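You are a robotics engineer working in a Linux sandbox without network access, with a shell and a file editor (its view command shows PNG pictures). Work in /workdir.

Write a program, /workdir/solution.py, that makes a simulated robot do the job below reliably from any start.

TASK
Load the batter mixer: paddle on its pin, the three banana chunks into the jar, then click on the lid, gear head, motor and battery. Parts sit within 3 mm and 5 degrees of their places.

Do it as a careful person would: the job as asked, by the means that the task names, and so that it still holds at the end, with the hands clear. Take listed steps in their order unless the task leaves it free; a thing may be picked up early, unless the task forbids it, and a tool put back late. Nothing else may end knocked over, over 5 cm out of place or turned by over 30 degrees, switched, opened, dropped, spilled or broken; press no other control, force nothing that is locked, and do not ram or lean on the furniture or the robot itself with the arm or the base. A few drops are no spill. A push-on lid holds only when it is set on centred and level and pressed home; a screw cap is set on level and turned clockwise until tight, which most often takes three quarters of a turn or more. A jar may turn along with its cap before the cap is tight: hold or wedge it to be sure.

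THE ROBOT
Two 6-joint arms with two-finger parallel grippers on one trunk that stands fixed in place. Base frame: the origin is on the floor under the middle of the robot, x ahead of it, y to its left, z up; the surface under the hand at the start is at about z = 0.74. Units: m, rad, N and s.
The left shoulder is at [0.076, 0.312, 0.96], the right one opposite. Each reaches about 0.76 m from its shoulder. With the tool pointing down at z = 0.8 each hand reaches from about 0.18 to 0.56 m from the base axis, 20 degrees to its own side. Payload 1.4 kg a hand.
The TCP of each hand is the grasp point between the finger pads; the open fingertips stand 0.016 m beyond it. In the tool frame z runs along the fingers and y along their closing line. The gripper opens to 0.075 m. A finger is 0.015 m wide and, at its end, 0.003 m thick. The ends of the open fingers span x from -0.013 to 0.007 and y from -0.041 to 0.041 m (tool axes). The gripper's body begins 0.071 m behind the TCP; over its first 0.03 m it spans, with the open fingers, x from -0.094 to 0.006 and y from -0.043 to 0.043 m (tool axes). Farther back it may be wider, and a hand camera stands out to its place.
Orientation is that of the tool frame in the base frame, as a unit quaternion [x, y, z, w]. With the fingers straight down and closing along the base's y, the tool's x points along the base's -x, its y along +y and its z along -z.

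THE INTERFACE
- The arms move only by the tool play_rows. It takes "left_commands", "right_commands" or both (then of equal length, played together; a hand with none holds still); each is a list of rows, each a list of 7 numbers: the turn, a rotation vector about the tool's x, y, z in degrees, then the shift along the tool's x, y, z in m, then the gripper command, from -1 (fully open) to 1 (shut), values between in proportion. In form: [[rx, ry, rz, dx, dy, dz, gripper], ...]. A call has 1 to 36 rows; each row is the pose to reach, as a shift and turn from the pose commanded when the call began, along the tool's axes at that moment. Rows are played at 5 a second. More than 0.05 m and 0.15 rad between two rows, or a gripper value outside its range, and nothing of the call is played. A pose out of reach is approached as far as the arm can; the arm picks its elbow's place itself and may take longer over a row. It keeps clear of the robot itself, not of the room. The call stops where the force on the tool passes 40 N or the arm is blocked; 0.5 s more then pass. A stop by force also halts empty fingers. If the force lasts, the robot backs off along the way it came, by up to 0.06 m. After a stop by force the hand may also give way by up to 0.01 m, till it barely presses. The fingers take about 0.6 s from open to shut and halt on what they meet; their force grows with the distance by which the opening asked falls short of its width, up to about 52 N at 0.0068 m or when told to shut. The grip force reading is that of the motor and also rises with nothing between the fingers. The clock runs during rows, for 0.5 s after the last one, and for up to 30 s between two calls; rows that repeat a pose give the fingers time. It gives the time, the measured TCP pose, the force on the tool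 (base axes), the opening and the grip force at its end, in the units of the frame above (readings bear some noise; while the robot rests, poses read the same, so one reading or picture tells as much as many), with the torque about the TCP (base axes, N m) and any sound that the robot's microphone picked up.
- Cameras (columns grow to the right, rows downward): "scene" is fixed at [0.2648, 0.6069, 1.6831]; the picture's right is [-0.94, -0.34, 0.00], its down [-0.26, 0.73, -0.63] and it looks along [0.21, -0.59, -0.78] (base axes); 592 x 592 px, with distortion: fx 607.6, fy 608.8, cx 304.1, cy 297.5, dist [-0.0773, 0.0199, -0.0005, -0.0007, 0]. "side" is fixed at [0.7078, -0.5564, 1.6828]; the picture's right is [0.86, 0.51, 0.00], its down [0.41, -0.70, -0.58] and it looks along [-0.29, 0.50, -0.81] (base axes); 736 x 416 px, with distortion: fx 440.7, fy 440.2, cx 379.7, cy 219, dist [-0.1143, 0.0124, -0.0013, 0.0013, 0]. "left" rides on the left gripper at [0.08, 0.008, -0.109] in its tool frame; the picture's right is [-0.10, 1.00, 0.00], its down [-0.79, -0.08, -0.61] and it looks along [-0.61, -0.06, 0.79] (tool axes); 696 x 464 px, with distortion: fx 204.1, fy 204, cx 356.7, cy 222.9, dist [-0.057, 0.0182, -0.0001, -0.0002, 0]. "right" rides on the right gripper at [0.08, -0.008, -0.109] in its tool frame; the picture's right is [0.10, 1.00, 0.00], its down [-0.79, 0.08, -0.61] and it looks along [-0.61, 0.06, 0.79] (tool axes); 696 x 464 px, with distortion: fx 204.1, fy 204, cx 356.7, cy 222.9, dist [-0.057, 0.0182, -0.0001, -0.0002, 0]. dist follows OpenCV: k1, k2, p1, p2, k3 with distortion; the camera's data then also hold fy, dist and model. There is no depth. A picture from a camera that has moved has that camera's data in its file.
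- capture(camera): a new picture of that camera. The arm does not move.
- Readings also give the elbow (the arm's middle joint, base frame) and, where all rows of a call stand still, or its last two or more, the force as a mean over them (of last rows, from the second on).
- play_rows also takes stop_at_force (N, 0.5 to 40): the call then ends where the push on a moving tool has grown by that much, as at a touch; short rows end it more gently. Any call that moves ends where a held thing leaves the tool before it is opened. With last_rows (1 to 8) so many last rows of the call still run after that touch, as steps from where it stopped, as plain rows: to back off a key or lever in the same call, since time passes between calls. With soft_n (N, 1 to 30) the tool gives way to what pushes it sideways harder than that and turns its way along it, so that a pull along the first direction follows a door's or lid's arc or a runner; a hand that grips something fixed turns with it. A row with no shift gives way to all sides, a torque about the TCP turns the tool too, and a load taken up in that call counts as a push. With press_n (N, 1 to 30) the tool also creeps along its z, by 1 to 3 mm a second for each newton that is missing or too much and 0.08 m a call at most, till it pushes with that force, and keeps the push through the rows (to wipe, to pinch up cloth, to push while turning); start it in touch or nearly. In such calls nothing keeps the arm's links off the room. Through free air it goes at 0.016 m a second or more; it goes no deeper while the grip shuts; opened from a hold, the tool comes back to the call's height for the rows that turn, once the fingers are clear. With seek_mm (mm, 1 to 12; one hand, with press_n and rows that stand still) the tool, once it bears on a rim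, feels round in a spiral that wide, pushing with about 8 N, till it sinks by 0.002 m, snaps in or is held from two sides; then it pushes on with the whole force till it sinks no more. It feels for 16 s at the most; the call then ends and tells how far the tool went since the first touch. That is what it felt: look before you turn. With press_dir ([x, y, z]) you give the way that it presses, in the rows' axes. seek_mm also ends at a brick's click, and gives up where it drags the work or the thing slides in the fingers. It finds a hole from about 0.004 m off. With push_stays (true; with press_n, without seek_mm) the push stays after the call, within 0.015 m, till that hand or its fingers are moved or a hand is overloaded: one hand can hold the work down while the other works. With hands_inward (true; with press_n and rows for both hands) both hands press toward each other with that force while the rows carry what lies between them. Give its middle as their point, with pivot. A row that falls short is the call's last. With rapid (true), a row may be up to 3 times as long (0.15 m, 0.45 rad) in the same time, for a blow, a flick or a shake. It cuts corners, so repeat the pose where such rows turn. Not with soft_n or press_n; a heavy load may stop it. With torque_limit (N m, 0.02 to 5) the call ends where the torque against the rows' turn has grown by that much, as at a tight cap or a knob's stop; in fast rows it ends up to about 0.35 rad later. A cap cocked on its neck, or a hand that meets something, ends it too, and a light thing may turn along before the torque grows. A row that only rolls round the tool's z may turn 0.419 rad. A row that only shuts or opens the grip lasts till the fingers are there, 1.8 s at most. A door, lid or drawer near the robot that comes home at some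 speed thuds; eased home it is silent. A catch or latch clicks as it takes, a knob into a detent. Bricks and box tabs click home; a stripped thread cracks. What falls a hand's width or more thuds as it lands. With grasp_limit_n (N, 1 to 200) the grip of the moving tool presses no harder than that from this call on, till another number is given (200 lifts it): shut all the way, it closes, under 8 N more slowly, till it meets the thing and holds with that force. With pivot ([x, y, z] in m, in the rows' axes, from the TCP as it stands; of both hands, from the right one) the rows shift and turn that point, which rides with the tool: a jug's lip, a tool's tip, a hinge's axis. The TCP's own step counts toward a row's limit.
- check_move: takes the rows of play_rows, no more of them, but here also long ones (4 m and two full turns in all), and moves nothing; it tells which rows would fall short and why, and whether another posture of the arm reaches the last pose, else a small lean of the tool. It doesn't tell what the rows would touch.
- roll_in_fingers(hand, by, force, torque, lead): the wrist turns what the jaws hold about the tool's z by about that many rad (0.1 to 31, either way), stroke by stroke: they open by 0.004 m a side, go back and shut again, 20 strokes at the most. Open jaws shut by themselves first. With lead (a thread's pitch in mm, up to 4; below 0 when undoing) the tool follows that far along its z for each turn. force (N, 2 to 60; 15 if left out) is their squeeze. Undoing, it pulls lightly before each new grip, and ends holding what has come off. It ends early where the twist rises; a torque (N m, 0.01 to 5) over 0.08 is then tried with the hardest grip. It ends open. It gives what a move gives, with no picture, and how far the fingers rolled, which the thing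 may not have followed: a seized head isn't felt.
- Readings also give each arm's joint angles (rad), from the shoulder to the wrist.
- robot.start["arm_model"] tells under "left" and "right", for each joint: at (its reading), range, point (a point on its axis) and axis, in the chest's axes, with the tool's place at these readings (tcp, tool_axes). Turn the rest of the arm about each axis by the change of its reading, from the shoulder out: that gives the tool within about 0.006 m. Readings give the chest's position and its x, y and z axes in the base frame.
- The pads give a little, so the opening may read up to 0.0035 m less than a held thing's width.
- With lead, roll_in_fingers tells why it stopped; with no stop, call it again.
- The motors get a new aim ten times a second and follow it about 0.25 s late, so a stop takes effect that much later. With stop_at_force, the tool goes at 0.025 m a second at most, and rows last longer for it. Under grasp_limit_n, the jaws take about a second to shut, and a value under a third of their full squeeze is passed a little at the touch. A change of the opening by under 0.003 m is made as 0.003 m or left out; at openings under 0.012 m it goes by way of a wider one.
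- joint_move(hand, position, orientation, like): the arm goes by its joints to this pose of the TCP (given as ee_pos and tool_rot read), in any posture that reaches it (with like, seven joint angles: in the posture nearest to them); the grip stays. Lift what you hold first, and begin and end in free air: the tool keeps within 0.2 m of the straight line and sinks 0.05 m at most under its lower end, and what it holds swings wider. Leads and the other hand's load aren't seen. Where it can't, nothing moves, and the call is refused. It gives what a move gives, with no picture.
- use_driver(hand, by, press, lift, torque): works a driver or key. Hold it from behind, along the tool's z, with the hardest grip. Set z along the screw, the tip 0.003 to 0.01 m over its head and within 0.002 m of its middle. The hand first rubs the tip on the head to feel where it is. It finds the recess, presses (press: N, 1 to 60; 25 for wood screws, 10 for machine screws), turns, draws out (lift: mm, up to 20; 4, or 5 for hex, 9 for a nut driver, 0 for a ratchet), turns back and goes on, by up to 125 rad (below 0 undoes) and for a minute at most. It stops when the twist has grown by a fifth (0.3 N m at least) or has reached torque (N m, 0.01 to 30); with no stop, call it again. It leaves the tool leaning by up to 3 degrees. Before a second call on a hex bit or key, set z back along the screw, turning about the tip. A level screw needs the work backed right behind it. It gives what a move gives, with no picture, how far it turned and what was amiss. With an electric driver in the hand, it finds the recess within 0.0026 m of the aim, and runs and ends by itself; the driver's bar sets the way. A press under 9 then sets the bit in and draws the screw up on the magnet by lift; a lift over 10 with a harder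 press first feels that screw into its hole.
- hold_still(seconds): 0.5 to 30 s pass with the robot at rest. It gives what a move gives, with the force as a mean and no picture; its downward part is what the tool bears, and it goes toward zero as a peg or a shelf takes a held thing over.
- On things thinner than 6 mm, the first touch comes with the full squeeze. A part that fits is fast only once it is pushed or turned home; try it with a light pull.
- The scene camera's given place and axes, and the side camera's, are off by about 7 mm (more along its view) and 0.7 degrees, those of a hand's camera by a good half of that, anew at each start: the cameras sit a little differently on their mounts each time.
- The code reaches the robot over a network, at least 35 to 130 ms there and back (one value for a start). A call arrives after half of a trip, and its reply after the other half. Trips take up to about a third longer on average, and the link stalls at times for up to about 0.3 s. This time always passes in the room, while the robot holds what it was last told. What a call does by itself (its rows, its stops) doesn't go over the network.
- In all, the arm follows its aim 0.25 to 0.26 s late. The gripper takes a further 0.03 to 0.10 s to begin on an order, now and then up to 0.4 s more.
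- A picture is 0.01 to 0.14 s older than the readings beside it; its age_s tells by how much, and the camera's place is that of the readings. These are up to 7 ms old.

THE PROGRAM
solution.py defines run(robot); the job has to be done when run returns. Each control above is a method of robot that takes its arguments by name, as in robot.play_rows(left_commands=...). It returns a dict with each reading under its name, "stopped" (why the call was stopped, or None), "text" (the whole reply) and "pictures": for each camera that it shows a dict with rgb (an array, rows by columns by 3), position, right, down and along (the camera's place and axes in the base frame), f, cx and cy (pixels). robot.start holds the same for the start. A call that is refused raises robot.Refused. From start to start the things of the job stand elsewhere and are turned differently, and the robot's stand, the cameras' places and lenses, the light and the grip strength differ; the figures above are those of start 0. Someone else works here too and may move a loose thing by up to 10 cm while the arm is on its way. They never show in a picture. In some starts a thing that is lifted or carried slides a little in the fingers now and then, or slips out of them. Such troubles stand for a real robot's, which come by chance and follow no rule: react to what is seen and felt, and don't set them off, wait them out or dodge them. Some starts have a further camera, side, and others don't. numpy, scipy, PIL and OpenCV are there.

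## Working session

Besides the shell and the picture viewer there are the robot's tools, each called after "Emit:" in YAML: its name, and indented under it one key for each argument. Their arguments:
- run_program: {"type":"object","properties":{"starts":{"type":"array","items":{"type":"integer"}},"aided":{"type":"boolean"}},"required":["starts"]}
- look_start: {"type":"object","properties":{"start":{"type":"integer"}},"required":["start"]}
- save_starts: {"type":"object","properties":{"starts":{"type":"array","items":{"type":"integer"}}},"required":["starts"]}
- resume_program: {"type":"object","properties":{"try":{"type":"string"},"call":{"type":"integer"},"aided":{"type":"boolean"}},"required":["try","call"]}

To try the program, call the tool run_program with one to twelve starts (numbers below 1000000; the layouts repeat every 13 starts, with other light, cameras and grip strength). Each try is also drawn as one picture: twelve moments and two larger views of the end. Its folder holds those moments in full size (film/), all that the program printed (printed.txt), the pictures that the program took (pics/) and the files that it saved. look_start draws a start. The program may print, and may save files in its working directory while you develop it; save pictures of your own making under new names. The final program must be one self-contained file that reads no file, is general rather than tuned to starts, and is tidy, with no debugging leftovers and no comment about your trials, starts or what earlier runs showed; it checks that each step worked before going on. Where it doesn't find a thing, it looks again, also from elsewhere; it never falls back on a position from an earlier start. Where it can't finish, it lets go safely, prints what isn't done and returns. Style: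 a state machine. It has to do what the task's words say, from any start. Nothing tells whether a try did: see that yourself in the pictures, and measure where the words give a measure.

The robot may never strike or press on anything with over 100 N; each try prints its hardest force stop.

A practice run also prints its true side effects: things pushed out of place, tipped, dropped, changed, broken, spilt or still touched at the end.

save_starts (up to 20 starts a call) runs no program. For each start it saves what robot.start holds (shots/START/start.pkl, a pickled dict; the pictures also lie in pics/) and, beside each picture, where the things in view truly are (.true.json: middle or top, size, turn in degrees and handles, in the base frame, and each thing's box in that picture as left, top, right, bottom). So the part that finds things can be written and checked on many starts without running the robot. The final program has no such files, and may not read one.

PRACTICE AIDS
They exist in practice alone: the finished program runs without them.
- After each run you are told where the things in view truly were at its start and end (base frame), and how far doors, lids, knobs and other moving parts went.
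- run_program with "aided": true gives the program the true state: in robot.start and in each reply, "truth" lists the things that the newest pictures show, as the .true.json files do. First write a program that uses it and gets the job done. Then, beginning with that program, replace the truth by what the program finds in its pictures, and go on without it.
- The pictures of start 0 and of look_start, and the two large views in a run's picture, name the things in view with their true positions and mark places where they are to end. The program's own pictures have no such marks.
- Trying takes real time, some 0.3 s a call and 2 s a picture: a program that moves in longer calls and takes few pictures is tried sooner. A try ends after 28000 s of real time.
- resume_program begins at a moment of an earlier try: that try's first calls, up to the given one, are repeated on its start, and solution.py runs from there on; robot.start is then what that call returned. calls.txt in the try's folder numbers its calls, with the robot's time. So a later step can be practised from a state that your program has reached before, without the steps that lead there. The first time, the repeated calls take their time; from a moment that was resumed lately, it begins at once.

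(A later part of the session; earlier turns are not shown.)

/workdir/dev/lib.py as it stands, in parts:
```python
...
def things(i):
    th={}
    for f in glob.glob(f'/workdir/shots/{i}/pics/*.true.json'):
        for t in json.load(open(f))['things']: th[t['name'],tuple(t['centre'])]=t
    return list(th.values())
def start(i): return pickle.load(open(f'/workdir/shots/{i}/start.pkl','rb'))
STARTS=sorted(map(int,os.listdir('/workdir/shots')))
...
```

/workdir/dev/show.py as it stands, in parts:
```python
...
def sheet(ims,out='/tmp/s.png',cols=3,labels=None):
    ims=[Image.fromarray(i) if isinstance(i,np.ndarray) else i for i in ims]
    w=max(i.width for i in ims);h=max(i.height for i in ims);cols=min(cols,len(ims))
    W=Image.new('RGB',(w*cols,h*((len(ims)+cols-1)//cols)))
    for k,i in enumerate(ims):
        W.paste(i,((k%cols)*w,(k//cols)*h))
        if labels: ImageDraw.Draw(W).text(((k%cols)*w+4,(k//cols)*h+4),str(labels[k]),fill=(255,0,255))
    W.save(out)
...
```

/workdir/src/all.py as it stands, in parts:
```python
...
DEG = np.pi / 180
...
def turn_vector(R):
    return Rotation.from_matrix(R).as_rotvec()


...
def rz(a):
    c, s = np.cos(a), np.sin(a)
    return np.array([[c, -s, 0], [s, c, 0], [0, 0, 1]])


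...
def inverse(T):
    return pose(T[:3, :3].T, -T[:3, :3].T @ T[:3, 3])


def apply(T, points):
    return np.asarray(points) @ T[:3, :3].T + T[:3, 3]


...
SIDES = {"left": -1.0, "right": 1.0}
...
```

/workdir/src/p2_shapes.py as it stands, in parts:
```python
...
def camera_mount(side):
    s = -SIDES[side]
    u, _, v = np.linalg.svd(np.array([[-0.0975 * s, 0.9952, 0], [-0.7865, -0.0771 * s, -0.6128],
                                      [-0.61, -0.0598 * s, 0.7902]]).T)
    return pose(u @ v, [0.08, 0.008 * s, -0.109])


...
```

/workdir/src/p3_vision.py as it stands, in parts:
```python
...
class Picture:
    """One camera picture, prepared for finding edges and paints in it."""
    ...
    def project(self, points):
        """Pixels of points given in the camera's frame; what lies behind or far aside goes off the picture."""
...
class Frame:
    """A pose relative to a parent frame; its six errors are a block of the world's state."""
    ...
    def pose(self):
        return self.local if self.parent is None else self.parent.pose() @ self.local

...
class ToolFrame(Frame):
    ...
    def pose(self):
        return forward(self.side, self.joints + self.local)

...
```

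```bash
cd /workdir; cat src/p3_vision.py
```

```text
# ---------------------------------------------------------------- pictures

def square(span, stride):
    """Offsets on a square grid."""
    count = int(span / stride)
    return np.mgrid[-count:count + 1, -count:count + 1].reshape(2, -1).T * stride


class Picture:
    """One camera picture, prepared for finding edges and paints in it."""

    def __init__(self, data, frame):
        self.frame = frame
        self.focal = np.array([data["f"], data.get("fy", data["f"])])
        self.centre = np.array([data["cx"], data["cy"]])
        self.lens = np.array(data.get("dist", np.zeros(5)), float)
        rgb = np.asarray(data["rgb"], np.float32)[..., :3]
        self.size = np.array(rgb.shape[1::-1])
        self.light = cv2.GaussianBlur((rgb / 255) ** 2.2, (0, 0), 0.5)
        self.smooth = cv2.GaussianBlur(rgb, (0, 0), 0.7)
        self.paints = self.find_paints()
        gx, gy = [cv2.Sobel(self.smooth, -1, *axes) / 8 for axes in ((1, 0), (0, 1))]
        xx, xy, yy = [cv2.GaussianBlur((a * b).sum(axis=2), (0, 0), 1.0) for a, b in ((gx, gx), (gx, gy), (gy, gy))]
        self.grain = np.dstack([xx - yy, 2 * xy]) / (xx + yy + 25)[..., None]

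    def find_paints(self):
        """For each paint a measure that is about 0 on the wood in view and 1 or more on that paint."""
        red, green, blue = np.log(cv2.GaussianBlur(self.smooth, (0, 0), 0.6) + 6).transpose(2, 0, 1)
        a, b = red - green, green - blue
        wood = (a > 0.06) & (a < 0.34) & (b > 0.16) & (green > 4.1)
        if wood.sum() < 2000:
            wood = green > 0
        bright = green - np.percentile(green[wood], 70)
        ruddy, tint = a - 0.3 * np.clip(b, 0, 1), a + b + 0.45 * bright
        ruddy, tint = ruddy - np.median(ruddy[wood]), tint - np.median(tint[wood])
        maps = np.ones(a.shape + (7,), np.float32)
        maps[..., TEAL] = np.minimum((0.08 - a) / 0.22, (b + 0.1) / 0.08)
        maps[..., ORANGE] = np.minimum(ruddy / 0.09, (bright + 1.6) / 0.4)
        maps[..., DARK] = (-0.3 - bright) / 0.55
        maps[..., WHITE] = np.minimum(np.minimum(-tint / 0.18, (a + 0.22) / 0.12), (bright + 1.1) / 0.4)
        maps[..., BANANA] = np.minimum(np.minimum(-ruddy / 0.05, (a + 0.14) / 0.1), np.minimum(b - 0.04, (bright + 1.2) / 4) / 0.1)
        maps[..., BLUE] = np.minimum((0.16 - b) / 0.16, (bright + 1.3) / 0.4)
        return np.clip(maps, -0.5, 1.8)

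    def project(self, points):
        """Pixels of points given in the camera's frame; what lies behind or far aside goes off the picture."""
        depth = np.maximum(points[..., 2], 0.01)
        x, y = np.clip(points[..., 0] / depth, -3, 3), np.clip(points[..., 1] / depth, -3, 3)
        k1, k2, p1, p2, k3 = self.lens
        r2 = x * x + y * y
        bent = np.minimum(r2, 1.6 * np.sum((self.size / 2 / self.focal) ** 2))
        gain = 1 + bent * (k1 + bent * (k2 + bent * k3))
        pixels = np.stack([x * gain + 2 * p1 * x * y + p2 * (r2 + 2 * x * x),
                           y * gain + p1 * (r2 + 2 * y * y) + 2 * p2 * x * y], axis=-1) * self.focal + self.centre
        return np.where(points[..., 2:] > 0.02, pixels, -1000.0)

    def contains(self, pixels, margin=3):
        return ((pixels > margin) & (pixels < self.size - 1 - margin)).all(axis=-1)

    @staticmethod
    def sample(image, pixels, way=cv2.INTER_LINEAR):
        return cv2.remap(image, pixels.astype(np.float32), None, way, borderMode=cv2.BORDER_REPLICATE)

    def paint_at(self, pixels, paints):
        index = np.clip(np.round(pixels).astype(int), 0, self.size - 1)
        return self.paints[index[..., 1], index[..., 0], paints]

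    def paint_fit(self, pixels, normals, paints):
        """Near 1 where the right paint lies just inside an edge and ends there."""
        inside, outside = self.paint_at(pixels - 2 * normals, paints), self.paint_at(pixels + 2 * normals, paints)
        return np.where(paints == ANY, 0.8, np.clip(0.5 + 1.5 * (inside - outside), 0, 1) * np.clip(0.45 + inside, 0.1, 1))

    def match(self, places, normals, paints):
        """For each row of places that an outline's points may have, how well the picture agrees."""
        facing = np.column_stack([normals[:, 0] ** 2 - normals[:, 1] ** 2, 2 * normals[:, 0] * normals[:, 1]])
        edge = np.maximum((self.sample(self.grain, places) * facing).sum(axis=2), -0.2)
        return (edge * (0.1 + self.paint_fit(places, normals, paints)) * self.contains(places)).mean(axis=1)

    def best_shift(self, trace, reach):
        """The shift in pixels that best lays a traced outline on the picture."""
        pick, best = trace.few(120), np.zeros(2)
        for span, stride in ((reach, max(1.5, reach / 20)), (2, 1)):
            shifts = best + square(span, stride)
            scores = self.match(trace.pixels[pick] + shifts[:, None], trace.normals[pick], trace.paints[pick])
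            best = shifts[np.argmax(scores * (1 - 0.15 * ((shifts / max(reach, 4)) ** 2).sum(axis=1)))]
        return best

    def find_edges(self, trace, reach):
        """For each traced point, how far out along its normal the edge lies, and how sure that is."""
        offsets = np.arange(-np.ceil(reach) - 2, np.ceil(reach) + 2.1, 0.5)
        normals = trace.normals[:, None]
        places = trace.pixels[:, None] + offsets[:, None] * normals
        along = normals[..., ::-1] * [1, -1]
        light = sum(self.sample(self.light, places + k * along, cv2.INTER_CUBIC) for k in (-1, 0, 1))
        smooth = sum(self.sample(self.smooth, places + k * along) for k in (-1, 1)) / 2
        slope = np.linalg.norm(light[:, 4:-2] - light[:, 2:-4], axis=2)
        before, peak, after = slope[:, :-2], slope[:, 1:-1], slope[:, 2:]
        contrast = np.linalg.norm(smooth[:, 6:-2] - smooth[:, 2:-6], axis=2)
        offsets, places = offsets[4:-4], places[:, 4:-4]
        paint = 0.1 + self.paint_fit(places, normals, trace.paints[:, None])
        merit = ((peak >= before) & (peak > after)) * np.sqrt(np.clip(contrast - 4, 0, 60)) * paint
        chosen = np.arange(len(merit)), np.argmax(merit * np.exp(-0.5 * (offsets / reach / 0.8) ** 2), axis=1)
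        refined = 0.25 * (before - after)[chosen] / np.minimum((before - 2 * peak + after)[chosen], -1e-9)
        sure = (merit[chosen] > 0) * np.clip((contrast[chosen] - 5) / 12, 0, 1) * np.minimum(1.25 * paint[chosen], 1)
        return offsets[chosen[1]] + np.clip(refined, -0.25, 0.25), sure


class Trace:
    """Where a shape's edges should show in a picture, and how a shift or turn of the shape moves them."""

    def __init__(self, picture, shape, T, screens=(), spacing=2.5):
        camera = picture.frame.pose()
        eye, to_camera = camera[:3, 3], inverse(camera)
        self.scale = picture.focal[0] / max(np.linalg.norm(T[:3, 3] - eye), 0.1)
        own_eye = apply(inverse(T), eye)
        outline = shape.outline(own_eye, spacing / self.scale)
        keep = np.flatnonzero(~shape.hides(outline.points, own_eye))
        whole = max(len(keep), 1)
        points = apply(T, outline.points)
        keep = keep[picture.contains(picture.project(apply(to_camera, points[keep])), 5)]
        for screen, place in screens:
            keep = keep[~screen.hides(apply(place, points[keep]), apply(place, eye))]
        points = self.points = points[keep]
        self.share, self.paints = len(keep) / whole, outline.paints[keep]
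        self.pixels = picture.project(apply(to_camera, points))
        self.motion = np.stack([picture.project(apply(to_camera, points + 1e-5 * e)) - self.pixels for e in np.eye(3)], 2) / 1e-5
        tangents = np.einsum("nij,nj->ni", self.motion, outline.tangents[keep] @ T[:3, :3].T)
        inwards = np.einsum("nij,nj->ni", self.motion, outline.inwards[keep] @ T[:3, :3].T)
        normals = unit(tangents)[:, ::-1] * [1, -1]
        self.normals = np.where(((normals * inwards).sum(axis=1) > 0)[:, None], -normals, normals)
        pull = np.einsum("ni,nij->nj", self.normals, self.motion)
        self.rows = np.hstack([pull, np.cross(points - T[:3, 3], pull)])

    def few(self, count):
        return np.linspace(0, len(self.pixels) - 1, min(len(self.pixels), count)).astype(int)

    def usable(self):
        return len(self.pixels) >= 16 and self.share > 0.25


# ---------------------------------------------------------------- what is where

class Frame:
    """A pose relative to a parent frame; its six errors are a block of the world's state."""

    def __init__(self, parent, local):
        self.parent, self.local = parent, local

    def pose(self):
        return self.local if self.parent is None else self.parent.pose() @ self.local

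    def lineage(self):
        return [self] + (self.parent.lineage() if self.parent else [])

    def effect(self, point):
        """Shift of a point and turn, in base axes, for each of the six errors."""
        T = self.pose()
        effect = np.kron(np.eye(2), T[:3, :3])
        effect[:3, 3:] = np.cross(T[:3, :3].T, point - T[:3, 3]).T
        return effect

    def correct(self, start, errors):
        self.local = start @ pose(turn(errors[3:]), errors[:3])


class ToolFrame(Frame):
    """The true pose of a tool: the joints as read, plus an unknown offset on each."""

    def __init__(self, side, joints):
        super().__init__(None, np.zeros(6))
        self.side, self.joints = side, joints

    def pose(self):
        return forward(self.side, self.joints + self.local)

    def effect(self, point):
        return jacobian(self.side, self.joints + self.local, point)

    def correct(self, start, errors):
        self.local = start + errors


class Thing(Frame):
    def __init__(self, kind, local):
        super().__init__(None, local)
        self.kind, self.shape = kind, kind.shape

    def middle(self):
        return apply(self.pose(), UP * self.shape.height / 2)


class Estimate:
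    """A Kalman filter over the poses of the tools, cameras and things, fed with edges."""

    def __init__(self):
        self.frames, self.covariance = [], np.zeros((0, 0))

    def block(self, frame):
        first = 6 * self.frames.index(frame)
        return slice(first, first + 6)

    def add(self, frame):
        self.frames.append(frame)
        self.covariance = np.pad(self.covariance, (0, 6))
        return frame

    def remove(self, frame):
        for axis in (0, 1):
            self.covariance = np.delete(self.covariance, self.block(frame), axis)
        self.frames.remove(frame)

    def save(self):
        return list(self.frames), [frame.local for frame in self.frames], self.covariance.copy()

    def restore(self, saved):
        self.frames, self.covariance = list(saved[0]), saved[2].copy()
        for frame, local in zip(self.frames, saved[1]):
            frame.local = local

    def widen(self, frame, spread):
        self.covariance[self.block(frame), self.block(frame)] += np.diag(np.square(spread))

    def loosen(self, frame, shift, tilt, about=None, axes=np.eye(3)):
        """Add doubt about a frame: shifts along and turns round the given axes, about a point."""
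        about = frame.pose()[:3, 3] if about is None else about
        spread = np.concatenate([np.broadcast_to(shift, 3), np.broadcast_to(tilt, 3)])
        root = np.linalg.solve(frame.effect(about), np.kron(np.eye(2), axes) * spread)
        self.covariance[self.block(frame), self.block(frame)] += root @ root.T

    def sensitivity(self, frame, other, point):
        """How the state's errors move a frame relative to another (None: the base)."""
        matrix = np.zeros((6, len(self.covariance)))
        for sign, end in ((1, frame), (-1, other)):
            for link in end.lineage() if end else []:
                matrix[:, self.block(link)] += sign * link.effect(point)
        return matrix

    def attach(self, frame, parent):
        """Let a frame ride on another parent from now on."""
        T = frame.pose()
        change = np.eye(len(self.covariance))
        change[self.block(frame)] = np.linalg.solve(frame.effect(T[:3, 3]), self.sensitivity(frame, parent, T[:3, 3]))
        self.covariance = change @ self.covariance @ change.T
        frame.parent, frame.local = parent, T if parent is None else inverse(parent.pose()) @ T

    def fit(self, picture, frame, shape, screens=(), enough=0.5):
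        """Fit a shape to a picture. Returns the share of its edges found, or None if it is not in view.

        The state takes the fit up only if that share is enough.
        """
        saved, errors = self.save(), np.zeros(len(self.covariance))
        floor = np.diag(np.square([0.08 * MM] * 3 + [0.2 * DEG] * 3))
        quality = 0
        for reach in (None, 6, 4, 3, 2, 1.5, 1.5):
            T = frame.pose()
            trace = Trace(picture, shape, T, screens)
            if not trace.usable():
                self.restore(saved)
                return None if reach is None else 0
            link = self.sensitivity(frame, picture.frame, T[:3, 3])
            prior, done = link @ self.covariance @ link.T, link @ errors
            doubt = np.sqrt(np.einsum("ni,ij,nj->n", trace.rows, prior, trace.rows).max())
            if reach is None:
                offsets = trace.normals @ picture.best_shift(trace, np.clip(3 * doubt, 3, 60))
                sure, tolerance = np.full(len(offsets), min(1, 5 / len(offsets))), 1000
            else:
                reach = min(reach, 1.5 + 3 * doubt)
                offsets, sure = picture.find_edges(trace, reach)
                tolerance = 0.45 * reach
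            rows = np.column_stack([trace.rows, trace.paints != ANY])
            misfit = offsets
            for _ in range(4):
                weights = sure / (1 + (misfit / tolerance) ** 2) ** 2 / (0.25 * max(reach or 4, 2)) ** 2
                normal, drive = rows.T @ (rows * weights[:, None]), rows.T @ (weights * offsets)
                bias = normal[6, :6] / (normal[6, 6] + 0.2 ** -2)
                damping = np.linalg.inv(np.eye(6) + (normal[:6, :6] - np.outer(bias, normal[6, :6])) @ floor)
                weight = damping @ (normal[:6, :6] - np.outer(bias, normal[6, :6]))
                gain = np.linalg.inv(np.eye(6) + weight @ prior)
                pull = gain @ (damping @ (drive[:6] - bias * drive[6]) + weight @ done)
                misfit = offsets - trace.rows @ (prior @ pull - done)
            spread = self.covariance @ link.T
            errors = spread @ pull
            for each, start in zip(self.frames, saved[1]):
                each.correct(start, errors[self.block(each)])
            quality = np.mean(sure * np.exp(-0.5 * (misfit / 0.7) ** 2))
        surprise = pull @ prior @ pull
        quality /= max(1, (surprise / 25) ** 0.25)
        if quality < enough:
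            self.restore(saved)
        else:
            self.covariance = self.covariance - spread @ gain @ weight @ spread.T
            self.covariance = (self.covariance + self.covariance.T) / 2
        return quality


def resting_turns(kind, fallen):
    """Ways in which a thing may lie, as (turn, height of its patch over the surface)."""
    height, radius = kind.patch[0], kind.shape.radius
    ways = [(rz(a), height) for a in np.arange(8 if kind is PADDLE else 1) * 22.5 * DEG]
    if kind in (JAR, SAUCER):
        return ways
    if kind in (GEAR, BATTERY) or fallen:
        ways += [(rz(a) @ ry(25 * DEG), height) for a in np.arange(6) * 60 * DEG]
    if kind in (MOTOR, BATTERY) or (fallen and kind is not LID):
        ways += [(rz(a) @ ry(90 * DEG) @ rz(90 * DEG), kind.grip_radius) for a in np.arange(20) * 18 * DEG]
    if fallen and radius > kind.shape.height / 2:
        ways += [(rx(np.pi), kind.shape.height - height)]
    return ways


def propose(picture, kind, screens, allowed, fallen):
    """Poses at which a kind of thing may be in a picture, the likeliest first."""
    cell = 4 * MM
    grid = np.mgrid[0.15:0.8:cell, -0.75:0.75:cell].transpose(1, 2, 0)
    level, (_, inner, outer) = BOARD_TOP - 3 * MM, kind.patch
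    radii = np.hypot(*np.mgrid[-24:25, -24:25]) * cell
    patch, round_it = (radii >= inner) & (radii <= outer), (radii > outer + 14 * MM) & (radii < outer + 30 * MM)
    kernel = patch / patch.sum() - round_it / round_it.sum()
    paint = np.clip(picture.paints[..., kind.paint], 0, 1.4)
    to_camera, eye = inverse(picture.frame.pose()), picture.frame.pose()[:3, 3]
    ways, found = resting_turns(kind, fallen), []

    def slide(T):
        score = 0
        for span, coarse in ((24 * MM + outer / 2, 2.4), (6 * MM, 1.2)):
            trace = Trace(picture, kind.shape, T, screens, spacing=3)
            if len(trace.pixels) < 12:
                return 0, T
            pick = trace.few(70)
            shifts = np.pad(square(span, max(coarse / trace.scale, span / 18)), ((0, 0), (0, 1)))
            places = picture.project(apply(to_camera, trace.points[pick] + shifts[:, None]))
            scores = picture.match(places, trace.normals[pick], trace.paints[pick])
            T, score = shifted(T, shifts[np.argmax(scores)]), scores.max()
            if score < 0.2:
                break
        return (score - 0.2) * np.sqrt(len(trace.pixels)), T

    for height in sorted({height for _, height in ways}):
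        places = np.dstack([grid, np.full(grid.shape[:2], level + height)])
        pixels = picture.project(apply(to_camera, places))
        response = cv2.filter2D(picture.sample(paint, pixels), -1, kernel) * (picture.contains(pixels) & allowed(grid))
        peaks = (response >= cv2.dilate(response, np.ones((11, 11)))) & (response > 0.08)
        seeds = places[peaks][np.argsort(-response[peaks])]
        for screen, place in screens:
            seeds = seeds[~screen.hides(apply(place, seeds + UP * 0.01), apply(place, eye))]
        turns = [R for R, each in ways if each == height]
        for seed in seeds[:4 if kind.paint in (TEAL, ORANGE) else 12]:
            tried = [slide(pose(R, seed - R[:, 2] * kind.patch[0])) for R in turns]
            found += sorted(tried, key=lambda each: -each[0])[:4]
    found = [T for score, T in sorted(found, key=lambda each: -each[0]) if score > 0 and allowed(T[:2, 3])]
    return [T for i, T in enumerate(found) if not any(abs((T - other) * [0.02, 0.02, 0.02, 1]).max() < 0.003 for other in found[:i])]


class Scene(Estimate):
    """The two tools with their cameras, the board, and the things found so far."""

    def __init__(self, joints):
        super().__init__()
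        self.tools = {side: self.add(ToolFrame(side, joints[side])) for side in SIDES}
        self.cameras = {side: self.add(Frame(self.tools[side], camera_mount(side))) for side in SIDES}
        self.widths = dict.fromkeys(SIDES, OPENING)
        self.board = None
        for side in SIDES:
            self.widen(self.tools[side], np.array([1, 1.2, 1.2, 1.8, 1.5, 1.8]) * DEG)
            self.loosen(self.cameras[side], 2.5 * MM, 0.45 * DEG)

    def things(self, kind=None):
        return [frame for frame in self.frames if isinstance(frame, Thing) and kind in (None, frame.kind)]

    def one(self, kind):
        return next(iter(self.things(kind)), None)

    def move(self, side, joints, width):
        """Take up new joint readings; play in the gears and sag make the offsets less certain."""
        tool = self.tools[side]
        travel = abs(joints - tool.joints)
        self.widen(tool, np.minimum(0.5 * travel, 0.15 * DEG) + np.sqrt(travel.max()) * 0.4 * DEG)
        tool.joints, self.widths[side] = joints, width

    def arm_blocks(self, side):
        return arm_blocks(side, self.tools[side].joints + self.tools[side].local, self.widths[side])

    def screens(self, picture, but=None):
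        """All that may stand between a camera and a thing."""
        screens = [(thing.shape, thing.pose()) for thing in self.things() if thing is not but and thing.kind is not SAUCER]
        for side in SIDES:
            screens += self.arm_blocks(side)[:6 if picture.frame is self.cameras[side] else None]
        return [(shape, inverse(T)) for shape, T in screens]

    def align_camera(self, picture, side):
        return self.fit(picture, self.tools[side], finger_edges(self.widths[side]), enough=0.6)

    def refit(self, picture, thing, enough=0.45):
        return self.fit(picture, thing, thing.shape, self.screens(picture, thing), enough)

    def over_board(self, point):
        """How far a point lies inside the board's outline; below zero outside."""
        return 1 if self.board is None else (BOARD_SIZE - abs(apply(inverse(self.board), point)[:2])).min()

    def set_down(self, kind, T):
        """Add a thing near a pose, resting on the surface there."""
        thing = self.add(Thing(kind, T))
        inside, slope = self.over_board(thing.middle()), angle_between(T[:3, 2], UP)
        leans = 10 * DEG < slope < 70 * DEG
        level = BOARD_TOP if inside > 0 else TABLE_TOP
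        level += 5 * MM * (kind is CHUNK and inside > 0)
        doubt = 7 * MM if leans or abs(inside) < 20 * MM else 3 * MM if kind is CHUNK else 0.7 * MM
        thing.local = lifted(T, level - apply(T, kind.shape.skin)[:, 2].min())
        tilt = 12 * DEG if leans else 0.4 * DEG if kind is JAR else 1.5 * DEG
        self.loosen(thing, [15 * MM, 15 * MM, doubt], [tilt, tilt, 12 * DEG], thing.middle())
        return thing

    def find(self, picture, kind, allowed, fallen=False, enough=0.45):
        """Search a picture for one more thing of a kind, and add it."""
        others = [thing for thing in self.things() if thing.parent is None and thing.kind is not SAUCER]

        def vacant(grid):
            free = allowed(grid)
            for other in others:
                size = min(other.shape.radius, other.kind.patch[2] + 5 * MM)
                free = free & (np.linalg.norm(grid - other.middle()[:2], axis=-1) > size + 0.5 * kind.patch[2])
            return free

        saved, screens, fits = self.save(), self.screens(picture), []
        for T in propose(picture, kind, screens, vacant, fallen)[:8]:
            thing = self.set_down(kind, T)
            thing.quality = self.fit(picture, thing, kind.shape, screens, enough) or 0
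            if thing.quality >= enough:
                evidence = (thing.quality - 0.3) * len(Trace(picture, kind.shape, thing.pose(), screens).pixels)
                fits.append((evidence * (1.05 if T[2, 2] > 0.99 else 1), self.save()))
            self.restore(saved)
        if not fits:
            return None
        self.restore(max(fits, key=lambda each: each[0])[1])
        return self.frames[-1]

    def find_board(self, pictures):
        """Find the board as the rectangle that is lighter than the table round it."""
        along, across = np.linspace(-0.39, 0.39, 40), np.linspace(-0.08, 0.08, 12)
        flanks = [(x * BOARD_SIZE[0], y, x, 0) for x in (1, -1) for y in along]
        ends = [(x, y * BOARD_SIZE[1], 0, y) for y in (1, -1) for x in across]
        edge = np.array(flanks + ends)
        views = [(inverse(picture.frame.pose()), picture) for picture in pictures]

        def score(x, y, heading):
            T, total = pose(rz(heading), (x, y, BOARD_TOP)), 0
            points = apply(T, [np.pad(edge[:, :2] + side * 9 * MM * edge[:, 2:], ((0, 0), (0, 1))) for side in (-1, 1)])
            for to_camera, picture in views:
                pixels = picture.project(apply(to_camera, points))
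                inner, outer = np.log(picture.sample(picture.smooth, pixels)[..., 1] + 6)
                total += (np.tanh((inner - outer) / 0.3) * (picture.paint_at(pixels[0], WHITE) < 0.6)
                          * picture.contains(pixels).all(axis=0)).sum()
            return total

        best = np.array([0.53, 0.0, 0.0])
        for spans in ((0.12, 0, 0.1), (0, 0.25, 0), (0.015, 0, 0.015), (0, 0.015, 0)):
            grid = [np.linspace(-span, span, 25 if span > 0.05 else 9) if span else [0] for span in spans]
            best = max((best + each for each in itertools.product(*grid)), key=lambda each: score(*each))
        self.board = pose(rz(best[2]), (*best[:2], BOARD_TOP))
```

```bash
cd /workdir; cat dev/lib.py dev/e5.py; ls runs shots start0 start0/pics
```

```text
import sys,os,glob,pickle,json,time
import numpy as np
def source(upto=99): return ''.join(open(f).read() for f in sorted(glob.glob('/workdir/src/p[0-9]*.py')) if int(os.path.basename(f)[1])<=upto)
exec(compile(source(),'/workdir/src/all.py','exec'))
open('/workdir/src/all.py','w').write(source())
from show import sheet,load,caps
np.set_printoptions(precision=2,suppress=True,linewidth=170)
NAMES={'mixer jar':JAR,'mixing paddle':PADDLE,'banana chunk':CHUNK,'splash lid':LID,'gear head':GEAR,'motor unit':MOTOR,'battery pack':BATTERY,'banana saucer':SAUCER}
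def true_pose(t):
    R=rz(t['yaw']*DEG)@ry(t['tilt']*DEG);p=np.array(t['centre'])-R[:,2]*t['size'][2]/2
    if t['tilt']==0: p[2]=t['foot_top_z'][0]
    return pose(R,p)
def things(i):
    th={}
    for f in glob.glob(f'/workdir/shots/{i}/pics/*.true.json'):
        for t in json.load(open(f))['things']: th[t['name'],tuple(t['centre'])]=t
    return list(th.values())
def start(i): return pickle.load(open(f'/workdir/shots/{i}/start.pkl','rb'))
STARTS=sorted(map(int,os.listdir('/workdir/shots')))
def overlay(rgb,traces,sc=2,box=None):
    x0=y0=0
    if box is not None:
        x0,y0=max(0,int(box[0])),max(0,int(box[1]));rgb=rgb[y0:int(box[3]),x0:int(box[2])]
    im=cv2.resize(np.ascontiguousarray(rgb),None,fx=sc,fy=sc,interpolation=cv2.INTER_CUBIC)
    for t in traces:
        for u in t.pixels: cv2.circle(im,tuple(np.round(((u-[x0,y0]+.5)*sc-.5)*16).astype(int).tolist()),int(8+sc*2),(255,0,0),-1,cv2.LINE_AA,4)
    return im
import pickle
from scipy.spatial.transform import Rotation as Rot
class A:
    def __init__(s,robot,h):
        s.r=robot;s.h=h;s.g=-1;s.read(robot.start);s.sync()
        s.lead=np.array([[.4,1.05,.9,.8,.5,.5],[-.4,-1.45,-1.0,-.8,-.5,-.5]])*DEG
    def read(s,r):
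        h=s.h;q=np.array(r[h+'_joint angles'])[[0,1,3,4,5,6]];p=forward(h,q)[:3,3];J=jacobian(h,q,p)[:3]
        s.q=q+J.T@np.linalg.solve(J@J.T+.04*np.eye(3),r[h+'_ee_pos']-p);s.F=np.array(r[h+'_force']);s.M=np.array(r[h+'_moment']);s.last=r
    def sync(s):
        T=forward(s.h,s.q);s.aim=s.q.copy()
        s.read(s.r.joint_move(hand=s.h,position=T[:3,3].tolist(),orientation=Rot.from_matrix(T[:3,:3]).as_quat().tolist()))
    def play(s,aims,**kw):
        out=[];prev=s.aim
        for a in aims:
            D=inverse(forward(s.h,prev))@forward(s.h,a);n=int(max(np.linalg.norm(D[:3,3])/.04,np.linalg.norm(turn_vector(D[:3,:3]))/.13))+1
            out+=[prev+(a-prev)*(k+1)/n for k in range(n)];prev=a
        for i in range(0,len(out),36):
            C=inverse(forward(s.h,s.aim));rows=[]
            for a in out[i:i+36]:
                D=C@forward(s.h,a);rows.append([*(turn_vector(D[:3,:3])/DEG).tolist(),*D[:3,3].tolist(),s.g])
            r=s.r.play_rows(**{s.h+'_commands':rows},**kw);s.aim=a;s.read(r)
            if r['stopped']: print('STOPPED',r['stopped']);return r
        return r
    def go(s,q,n=None):
        d=q-s.q;n=n or int(abs(d).max()/.08)+2;lead=np.where(d>0,s.lead[0],s.lead[1])*np.clip(abs(d)/(.5*DEG),0,1)*.85
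        s.play([s.q+lead+d*(k+1)/n for k in range(n)]+[q+lead])
    def settle(s,goal):
        p=forward(s.h,goal)[:3,3];J=jacobian(s.h,goal,p)*np.array([1,1,1,.04,.04,.04])[:,None];log=[]
        for it in range(12):
            e=goal-s.q;err=J@e;log.append(round(float(np.linalg.norm(err[:2]))*1000,1))
            coarse=abs(e[:3])>np.array([.15,.15,.2])*DEG
            if not coarse.any() and np.linalg.norm(err[:2])<.0003 and np.linalg.norm(err[3:])<.0005: break
            free=np.r_[coarse,True,True,True];W=J*np.array([1,1,.1,1,1,1])[:,None]
            d=np.where(free,e,0);d[3:]+=np.linalg.lstsq(W[:,3:],W@(e-d),rcond=None)[0]
            d[3:]*=abs(d[3:])>np.array([.06,.06,.2])*DEG
            sg=np.sign(d);band=np.where(d>0,s.lead[0],-s.lead[1]);pre=(s.aim-s.q)*sg
            push=np.maximum(pre+np.maximum(.8*abs(d),.08*DEG),band*.7+.8*abs(d))
            s.play([np.where(sg!=0,s.q+sg*push,s.q+(s.aim-s.q)*.7)])
        print('settle',log,np.round(err[:3]*1000,1),np.round(err[3:]/.04/DEG,2))
def run(robot):
    np.set_printoptions(precision=2,suppress=True,linewidth=150)
    h='right';a=A(robot,h);rng=np.random.default_rng(0);log=[]
    try:
        def at(p,t): p=np.array(p);return solve_joints(h,pose(leaning(bearing(h,p),t*DEG),p))
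        a.g=1
        for k in range(8):
            q=at(np.array([.55,-.25,.93])+rng.normal(0,.004 if k%4 else .015,3),45+rng.normal(0,1))
            if k%4==0: a.go(q)
            a.settle(q)
        def show(tag):
            T=forward(h,a.q);print(tag,'p',(T[:3,3]-T0[:3,3])*1000,'rot',turn_vector(T[:3,:3]@T0[:3,:3].T)/DEG,'F',a.F,'e',(a.aim-a.q)/DEG);log.append((tag,a.q,a.aim,a.F,a.M))
        q=at([.52,-.18,.79],45);a.go(at([.52,-.18,.86],45));a.go(q);a.settle(q);T0=forward(h,a.q);a.play([a.q.copy()])
        for k in range(7):
            a.play([a.aim+np.array([0,.6,0,0,0,0])*DEG]);show('j2')
        q0=a.q.copy();T0=forward(h,q0);K=np.array([80,80,80,10,10,10.])
        for F in(4,8,12,16,20,25,30):
            tgt=q0+jacobian(h,q0,T0[:3,3])[2]*-F/K+[0,1*DEG,0,0,0,0]
            r=a.play([(a.aim+tgt)/2,tgt,tgt]);show(f'ff{F}')
            if r['stopped']: print(r['text'][:600]);break
        if not r['stopped']: a.play([a.aim+(q0-a.aim)*k/4 for k in(1,2,3,4)])
        else: a.sync()
        show('relaxed')
        for F in(8,16,24):
            R=forward(h,a.aim)[:3,:3]
            r=robot.play_rows(right_commands=[[0,0,0,0,0,0,1]]*10,press_n=F,press_dir=(R.T@-UP).tolist());a.read(r);show(f'pn{F}');print(r['stopped'],r['text'][-300:])
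        a.sync();a.go(at([.5,-.18,.9],45))
    finally: pickle.dump(log,open('log.pkl','wb'))
runs:
003_start0
004_start0
005_start1
006_start1
007_start1
008_start1
009_start1
010_start111
010_start125
010_start13
010_start139
010_start153
010_start168
010_start27
010_start41
010_start55
010_start69
010_start83
010_start97

shots:
0
1
10
1003
11
12
13
14
15
16
17
18
19
2
20
21
22
23
24
25
26
29
3
36
4
49
5
5008
6
7
77777
8
9

start0:
pics

start0/pics:
000_left.json
000_left.png
000_right.json
000_right.png
000_scene.json
000_scene.png
000_side.json
000_side.png
```

View /workdir/start0/pics/000_side.png

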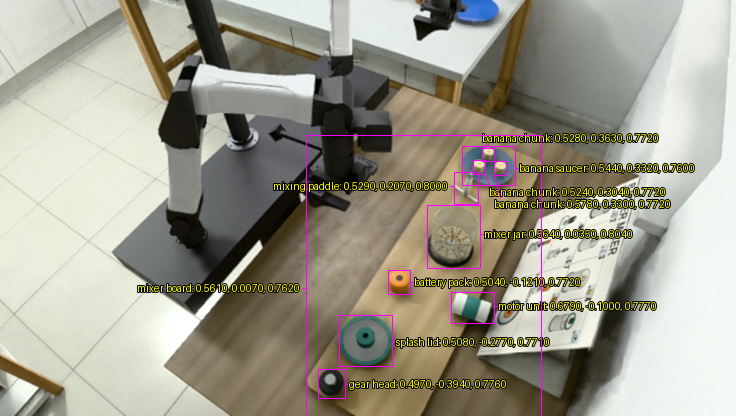

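```bash
cd /workdir; cat dev/show.py dev/e6.py dev/t4.py dev/t6.py; python3 -c "
import sys;sys.path.insert(0,'dev')
import os;os.chdir('dev')
from lib import *
for t in things(0): print(t)
"; ls runs/010_start13 runs/010_start13/pics; cat runs/010_start13/calls.txt | head -20
```

```text
import sys,pickle,glob
from PIL import Image,ImageDraw
import numpy as np
def load(run):
    return pickle.load(open(glob.glob(f'/workdir/runs/{int(run):03d}_*')[0]+'/log.pkl','rb'))
def caps(run): return [e for e in load(run) if e['kind']=='cap']
def sheet(ims,out='/tmp/s.png',cols=3,labels=None):
    ims=[Image.fromarray(i) if isinstance(i,np.ndarray) else i for i in ims]
    w=max(i.width for i in ims);h=max(i.height for i in ims);cols=min(cols,len(ims))
    W=Image.new('RGB',(w*cols,h*((len(ims)+cols-1)//cols)))
    for k,i in enumerate(ims):
        W.paste(i,((k%cols)*w,(k//cols)*h))
        if labels: ImageDraw.Draw(W).text(((k%cols)*w+4,(k//cols)*h+4),str(labels[k]),fill=(255,0,255))
    W.save(out)
if __name__=='__main__':
    c=caps(sys.argv[1]);idx=eval(sys.argv[2]);
    crop=eval(sys.argv[3]) if len(sys.argv)>3 else None;sc=float(sys.argv[4]) if len(sys.argv)>4 else 1
    cols=int(sys.argv[5]) if len(sys.argv)>5 else 3
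    ims=[]
    for i in idx:
        im=Image.fromarray(c[i]['r']['pictures'][c[i]['cam']]['rgb'])
        if crop: im=im.crop(crop)
        ims.append(im.resize((int(im.width*sc),int(im.height*sc)),Image.BICUBIC))
    sheet(ims,cols=cols,labels=[f"{i} {c[i]['tag']}" for i in idx])
import pickle
def run(robot):
    out=[];cmd={}
    def at(h,b,r,z,t):
        b=b*DEG*SIDES[h];p=shoulder(h)+[r*np.cos(b),r*np.sin(b),z-.96];return pose(leaning(b,t*DEG),p)
    def jm(h,T): return robot.joint_move(hand=h,position=T[:3,3].tolist(),orientation=Rotation.from_matrix(T[:3,:3]).as_quat().tolist())
    try:
        for h in SIDES: jm(h,at(h,0,.37,.98,50))
        for h in SIDES:
            for v in((-22,.37,.96,45),(30,.37,.98,55),(0,.37,.98,50)):
                r=jm(h,at(h,*v));c=robot.capture(camera=h)
                out.append((h,v,{k:x for k,x in r.items() if k not in('truth','text')},c['pictures'][h],c['truth']))
    finally: pickle.dump(out,open('sv.pkl','wb'))
from lib import *
from multiprocessing import Pool
Q=lambda r,h:np.array(r[h+'_joint angles'])[[0,1,3,4,5,6]]
def job(f):
    sv=pickle.load(open(f,'rb'));i=int(f.split('start')[1].split('/')[0]);th={}
    for e in sv:
        for t in e[4]: th[t['name'],tuple(t['centre'])]=t
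    th=list(th.values());S=Scene({h:Q(sv[-1][2],h) for h in SIDES});out=[];ims=[];t0=time.time();pics=[]
    for j in(2,5):
        h,v,r,d,_=sv[j];p=Picture(d,S.cameras[h]);pics.append(p);S.align_camera(p,h)
    def sweep(p,kinds):
        for k in kinds:
            for t in S.things(k):
                q=S.refit(p,t)
                if q is not None: out.append((k.name,'refit',q))
            while len(S.things(k))<(3 if k is CHUNK else 1):
                t=S.find(p,k,lambda g:g[...,0]>.24,enough=.3)
                if t is None: break
                out.append((k.name,'find',t.quality,t,p))
    for p in pics: sweep(p,(JAR,SAUCER))
    S.find_board(pics)
    for p in pics[::-1]: sweep(p,(LID,MOTOR,BATTERY,GEAR))
    for p in pics: sweep(p,(PADDLE,CHUNK))
    txt=f'{i} {time.time()-t0:.0f}s '
    b=[t for t in th if 'board' in t['name']]
    if b: txt+=f"board {(S.board[:2,3]-b[0]['centre'][:2])*1000} {np.arctan2(S.board[1,0],S.board[0,0])/DEG-90-b[0]['yaw']:.1f}".replace('  ',' ')
    for k in NAMES.values():
        if not S.things(k): txt+=f' NO-{k.name}'
        for t in S.things(k):
            tt=min((x for x in th if NAMES.get(x['name']) is k),key=lambda x:np.linalg.norm(t.middle()-x['centre']))
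            txt+=f" {k.name[:3]} {t.quality:.2f}/{np.linalg.norm(t.middle()-tt['centre'])*1000:.0f}"
            if k in(GEAR,MOTOR,BATTERY): txt+=f"/{angle_between(t.pose()[:3,2],UP)/DEG-tt['tilt']:.0f}"
            if k is MOTOR: txt+=f"h{np.arctan2(t.pose()[1,2],t.pose()[0,2])/DEG:.0f}"
    pickle.dump([(t.kind.name,t.pose()) for t in S.things()]+[('board',S.board)],open(f'/tmp/lay{i%13}.pkl','wb'))
    ims=[overlay(sv[j][3]['rgb'],[Trace(p,t.shape,t.pose(),S.screens(p,t)) for t in S.things()],1,(0,0,696,300)) for j,p in zip((2,5),pics)]
    return txt,ims,[o for o in out if o[1]=='refit']
if __name__=='__main__':
    cv2.setNumThreads(1)
    with Pool(2) as p: out=p.map(job,sorted(glob.glob('/workdir/runs/010_*/sv.pkl')))
    for o in out: print(o[0])
    for k in NAMES.values(): print(k.name,np.sort([x[2] for o in out for x in o[2] if x[0]==k.name]))
    pickle.dump([o[1] for o in out],open('/tmp/ims.pkl','wb'));sheet(sum([o[1] for o in out[:3]],[]),cols=2)
from lib import *
from multiprocessing import Pool
D=[d for d in pickle.load(open('d1.pkl','rb')) if d['c'] in SIDES]
def mk(d):
    S=Scene(d['q']);p=Picture(d['pic'],S.cameras[d['c']]);S.align_camera(p,d['c']);return S,p
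def job(n):
    d=D[n];out=[];S,p=mk(d);pt=Picture(d['pic'],Frame(None,d['T']));sv=S.save()
    gs=[(b,inverse(d['T']@inverse(p.frame.pose())@T)) for b,T in S.arm_blocks(d['c'])[:6]]
    for k in KS:
        th=[T for a,T in d['objs'] if NAMES[a] is k]
        if not th: continue
        share=max(Trace(pt,k.shape,T,gs+[(NAMES[a].shape,inverse(U)) for a,U in d['objs'] if NAMES[a] not in(k,SAUCER)]).share for T in th)
        dist=min(np.linalg.norm(T[:3,3]-d['T'][:3,3]) for T in th)
        t0=time.time();t=S.find(p,k,lambda g:g[...,0]>.24,enough=.25);r=None
        if t:
            rel=d['T']@inverse(p.frame.pose())@t.pose();T=min(th,key=lambda T:np.linalg.norm(T[:3,3]-rel[:3,3]))
            tr=Trace(p,k.shape,t.pose(),S.screens(p,t))
            r=(t.quality,np.linalg.norm(apply(rel,UP*.02)-apply(T,UP*.02))*1000,angle_between(rel[:3,2],T[:3,2])/DEG,tr)
        out.append((n,k.name,share,dist,r,time.time()-t0));S.restore(sv)
    return out
KS=list(NAMES.values())
if __name__=='__main__':
    cv2.setNumThreads(1)
    if len(sys.argv)>2: KS[:]=eval(sys.argv[2])
    with Pool(2) as p: out=sum(p.map(job,eval(sys.argv[1])),[])
    ims=[];lab=[]
    for k in KS:
        o=[x for x in out if x[1]==k.name];right=lambda x:x[4] and x[4][1]<35 and x[4][2]<20
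        vis=[x for x in o if x[2]>.85 and x[3]<.42];bad=sorted([x for x in o if x[4] and not right(x)],key=lambda x:-x[4][0])
        miss=[x for x in vis if not right(x)]
        print(k.name,len(vis),'miss',len(miss),'true q',np.percentile([x[4][0] for x in vis if right(x)],[0,10,25,50,90]),'false',[(x[0],round(float(x[4][0]),2),int(x[4][1]),int(x[4][2]),len(x[4][3].pixels)) for x in bad[:4]],'t %.1f'%np.mean([x[5] for x in o]))
        for x in (bad[:2]+miss[:2]+sorted([x for x in vis if right(x)],key=lambda x:x[4][0]))[:4]:
            d=D[x[0]]
            tr=x[4][3] if x in bad[:2] or right(x) else Trace(Picture(d['pic'],Frame(None,d['T'])),k.shape,[T for a,T in d['objs'] if NAMES[a] is k][0])
            if not len(tr.pixels): continue
            u=np.clip(tr.pixels.mean(0),60,[636,404]);ims.append(overlay(d['pic']['rgb'],[tr],2,(u[0]-60,u[1]-60,u[0]+60,u[1]+60)));lab.append(f"{x[0]} {k.name} {'false' if x in bad[:2] else 'low' if right(x) else 'miss'}")
    sheet(ims,cols=8,labels=lab)
{'name': 'mixer jar', 'centre': [0.564, 0.035, 0.804], 'size': [0.116, 0.116, 0.1], 'yaw': 48.0, 'tilt': 0, 'foot_top_z': [0.754, 0.854], 'box': [162, 251, 231, 309]}
{'name': 'mixing paddle', 'centre': [0.529, 0.207, 0.8], 'size': [0.08, 0.016, 0.092], 'yaw': -15.0, 'tilt': 0, 'foot_top_z': [0.754, 0.846], 'box': [258, 240, 263, 250]}
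{'name': 'banana chunk', 'centre': [0.528, 0.363, 0.772], 'size': [0.029, 0.028, 0.027], 'yaw': -90.0, 'tilt': 0, 'foot_top_z': [0.759, 0.786], 'box': [312, 241, 326, 258]}
{'name': 'banana chunk', 'centre': [0.524, 0.304, 0.772], 'size': [0.029, 0.028, 0.027], 'yaw': -40.0, 'tilt': 0, 'foot_top_z': [0.759, 0.786]}
{'name': 'banana chunk', 'centre': [0.578, 0.33, 0.772], 'size': [0.029, 0.028, 0.027], 'yaw': 10.0, 'tilt': 0, 'foot_top_z': [0.759, 0.786], 'box': [309, 257, 318, 271]}
{'name': 'splash lid', 'centre': [0.508, -0.277, 0.771], 'size': [0.114, 0.114, 0.034], 'yaw': -90.0, 'tilt': 0, 'foot_top_z': [0.754, 0.788], 'box': [51, 250, 115, 279]}
{'name': 'gear head', 'centre': [0.497, -0.394, 0.776], 'size': [0.052, 0.052, 0.044], 'yaw': -120.0, 'tilt': 0, 'foot_top_z': [0.754, 0.798], 'box': [3, 258, 56, 283]}
{'name': 'motor unit', 'centre': [0.679, -0.1, 0.777], 'size': [0.047, 0.047, 0.088], 'yaw': 9.0, 'tilt': 90, 'foot_top_z': [0.754, 0.801], 'box': [167, 284, 202, 311]}
{'name': 'battery pack', 'centre': [0.504, -0.121, 0.772], 'size': [0.047, 0.047, 0.036], 'yaw': -42.0, 'tilt': 0, 'foot_top_z': [0.754, 0.79], 'box': [121, 250, 153, 272]}
{'name': 'mixer board', 'centre': [0.561, 0.007, 0.762], 'size': [0.86, 0.24, 0.044], 'yaw': -90.0, 'tilt': 0, 'foot_top_z': [0.74, 0.784], 'box': [2, 210, 355, 303]}
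{'name': 'banana saucer', 'centre': [0.544, 0.332, 0.76], 'size': [0.15, 0.15, 0.012], 'yaw': -90.0, 'tilt': 0, 'foot_top_z': [0.754, 0.766], 'box': [309, 231, 338, 271]}
runs/010_start13:
calls.txt
film
film.png
pics
printed.txt
solution.py
sv.pkl

runs/010_start13/pics:
000_left.json
000_left.png
000_right.json
000_right.png
000_scene.json
000_scene.png
000_side.json
000_side.png
004_left.json
004_left.png
007_left.json
007_left.png
009_left.json
009_left.png
011_right.json
011_right.png
013_right.json
013_right.png
016_right.json
016_right.png
1 1.2 s joint_move
2 2.5 s joint_move
3 3.6 s joint_move
4 3.7 s capture
5 5.2 s joint_move
6 5.3 s capture
7 6.5 s joint_move
8 6.6 s capture
9 7.7 s joint_move
10 7.8 s capture
11 9.3 s joint_move
12 9.4 s capture
13 10.6 s joint_move
14 10.7 s capture
```

```bash
cd /workdir/dev; export OMP_NUM_THREADS=1 OPENBLAS_NUM_THREADS=1; cat > c4.py <<'E'
from lib import *
for i in STARTS[:40:3]:
    s=start(i);o=[]
    for h in SIDES:
        d=s['pictures'][h];C=pose(np.column_stack([d['right'],d['down'],d['along']]),d['position'])
        T=pose(Rotation.from_quat(s[h+'_tool_rot']).as_matrix(),s[h+'_ee_pos']);D=inverse(camera_mount(h))@inverse(T)@C
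        o+=[D[:3,3]*1000,turn_vector(D[:3,:3])/DEG,np.array(s[h+'_ee_pos'])]
    print(i,*o,s['chest position'])
print([k for k in s]);print({k:v for k,v in d.items() if k!='rgb'})
ims=[]
for i in range(13):
    s=start(i);p=s['pictures']['scene'];C=pose(np.column_stack([p['right'],p['down'],p['along']]),p['position']);P=Picture(p,Frame(None,C))
    b=[t for t in things(i) if 'board' in t['name']][0];B=pose(rz((b['yaw']+90)*DEG),(*b['centre'][:2],.74))
    im=np.ascontiguousarray(p['rgb']).copy()
    for x,z,c in((.12,0,(255,0,0)),(.17,0,(0,255,0)),(.22,0,(0,0,255)),(-.2,0,(255,0,255)),(-.3,0,(255,255,0))):
        u=P.project(apply(inverse(C)@B,[(x,y,z) for y in np.linspace(-.43,.43,20)]))
        cv2.polylines(im,[np.round(u).astype(np.int32)],False,c,1)
    ims.append(cv2.resize(im,(400,400),interpolation=cv2.INTER_AREA))
sheet(ims,cols=5,labels=range(13))
E
python3 c4.py
```

```text
0 [-1.14  0.15 -1.29] [-0.05  0.07  0.06] [0.25 0.48 1.02] [ 1.33 -0.35 -0.46] [-0.05  0.12  0.04] [ 0.31 -0.11  0.99] [0.0001, -0.0, 0.9599]
3 [ 0.47  0.64 -0.67] [ 0.01 -0.02  0.05] [0.23 0.5  0.99] [-0.27  0.78  0.03] [-0.11 -0.13  0.1 ] [ 0.29 -0.42  0.99] [0.0001, -0.0, 0.96]
6 [-0.66  1.37 -0.67] [ 0.14  0.03 -0.13] [0.25 0.47 0.99] [-0.58 -1.13 -0.82] [ 0.07  0.08 -0.04] [ 0.3  -0.13  0.99] [-0.0, 0.0001, 0.9598]
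9 [-0.05  1.13 -0.58] [ 0.18  0.11 -0.03] [0.26 0.09 1.02] [-0.71  0.19 -0.17] [-0.04  0.15  0.  ] [ 0.25 -0.48  1.03] [-0.0, -0.0001, 0.9599]
12 [ 0.68  0.23 -1.36] [ 0.01  0.03 -0.14] [0.29 0.17 0.99] [0.05 0.97 0.5 ] [0.   0.09 0.01] [ 0.28 -0.44  0.99] [-0.0, -0.0, 0.96]
15 [ 1.03  0.64 -1.09] [0.16 0.02 0.03] [0.28 0.44 0.98] [-0.67  1.08  0.15] [ 0.15  0.1  -0.01] [ 0.31 -0.13  0.99] [0.0001, -0.0003, 0.9602]
18 [ 0.57  1.02 -0.43] [-0.04 -0.01 -0.04] [0.27 0.46 1.02] [-1.1   0.46 -0.23] [ 0.08 -0.06  0.  ] [ 0.26 -0.47  0.99] [0.0001, 0.0001, 0.9598]
21 [ 0.38 -0.38 -1.61] [-0.03 -0.09  0.03] [0.29 0.41 0.99] [0.44 0.99 0.22] [ 0.08 -0.08  0.07] [ 0.22 -0.5   1.03] [0.0001, -0.0001, 0.9599]
24 [ 0.74  0.69 -0.96] [-0.04  0.03  0.07] [0.29 0.43 0.99] [-0.23  0.78 -0.15] [-0.   -0.03  0.12] [ 0.24 -0.49  0.99] [0.0001, 0.0001, 0.9599]
29 [ 0.71 -0.39 -1.17] [-0.04 -0.07 -0.08] [0.23 0.5  0.99] [0.31 1.42 0.34] [ 0.02 -0.05  0.07] [ 0.29 -0.42  0.99] [-0.0, 0.0, 0.9599]
1003 [-1.09  0.88 -0.47] [-0.04  0.06 -0.06] [0.28 0.44 0.99] [ 0.07 -0.7  -1.21] [-0.03  0.06  0.01] [ 0.3  -0.13  0.99] [-0.0002, -0.0, 0.96]
['stopped', 'text', 'time', 'left_ee_pos', 'left_tool_rot', 'left_force', 'left_moment', 'left_grip_width', 'left_grip_force', 'left_joint angles', 'left_elbow', 'right_ee_pos', 'right_tool_rot', 'right_force', 'right_moment', 'right_grip_width', 'right_grip_force', 'right_joint angles', 'right_elbow', 'chest position', 'chest axes', 'pictures', 'arm_model']
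{'position': array([ 0.22, -0.14,  1.1 ]), 'right': array([-0.11,  0.99,  0.01]), 'down': array([0.79, 0.08, 0.61]), 'along': array([ 0.61,  0.07, -0.79]), 'f': 204.1, 'cx': 356.7, 'cy': 222.9, 'fy': 204.0, 'dist': array([-0.06,  0.02, -0.  , -0.  ,  0.  ]), 'model': 'radial', 'age_s': 0.024}Traceback (most recent call last):
  File "/workdir/dev/c4.py", line 13, in <module>
    b=[t for t in things(i) if 'board' in t['name']][0];B=pose(rz((b['yaw']+90)*DEG),(*b['centre'][:2],.74))
      ~~~~~~~~~~~~~~~~~~~~~~~~~~~~~~~~~~~~~~~~~~~~~~^^^
IndexError: list index out of range
```

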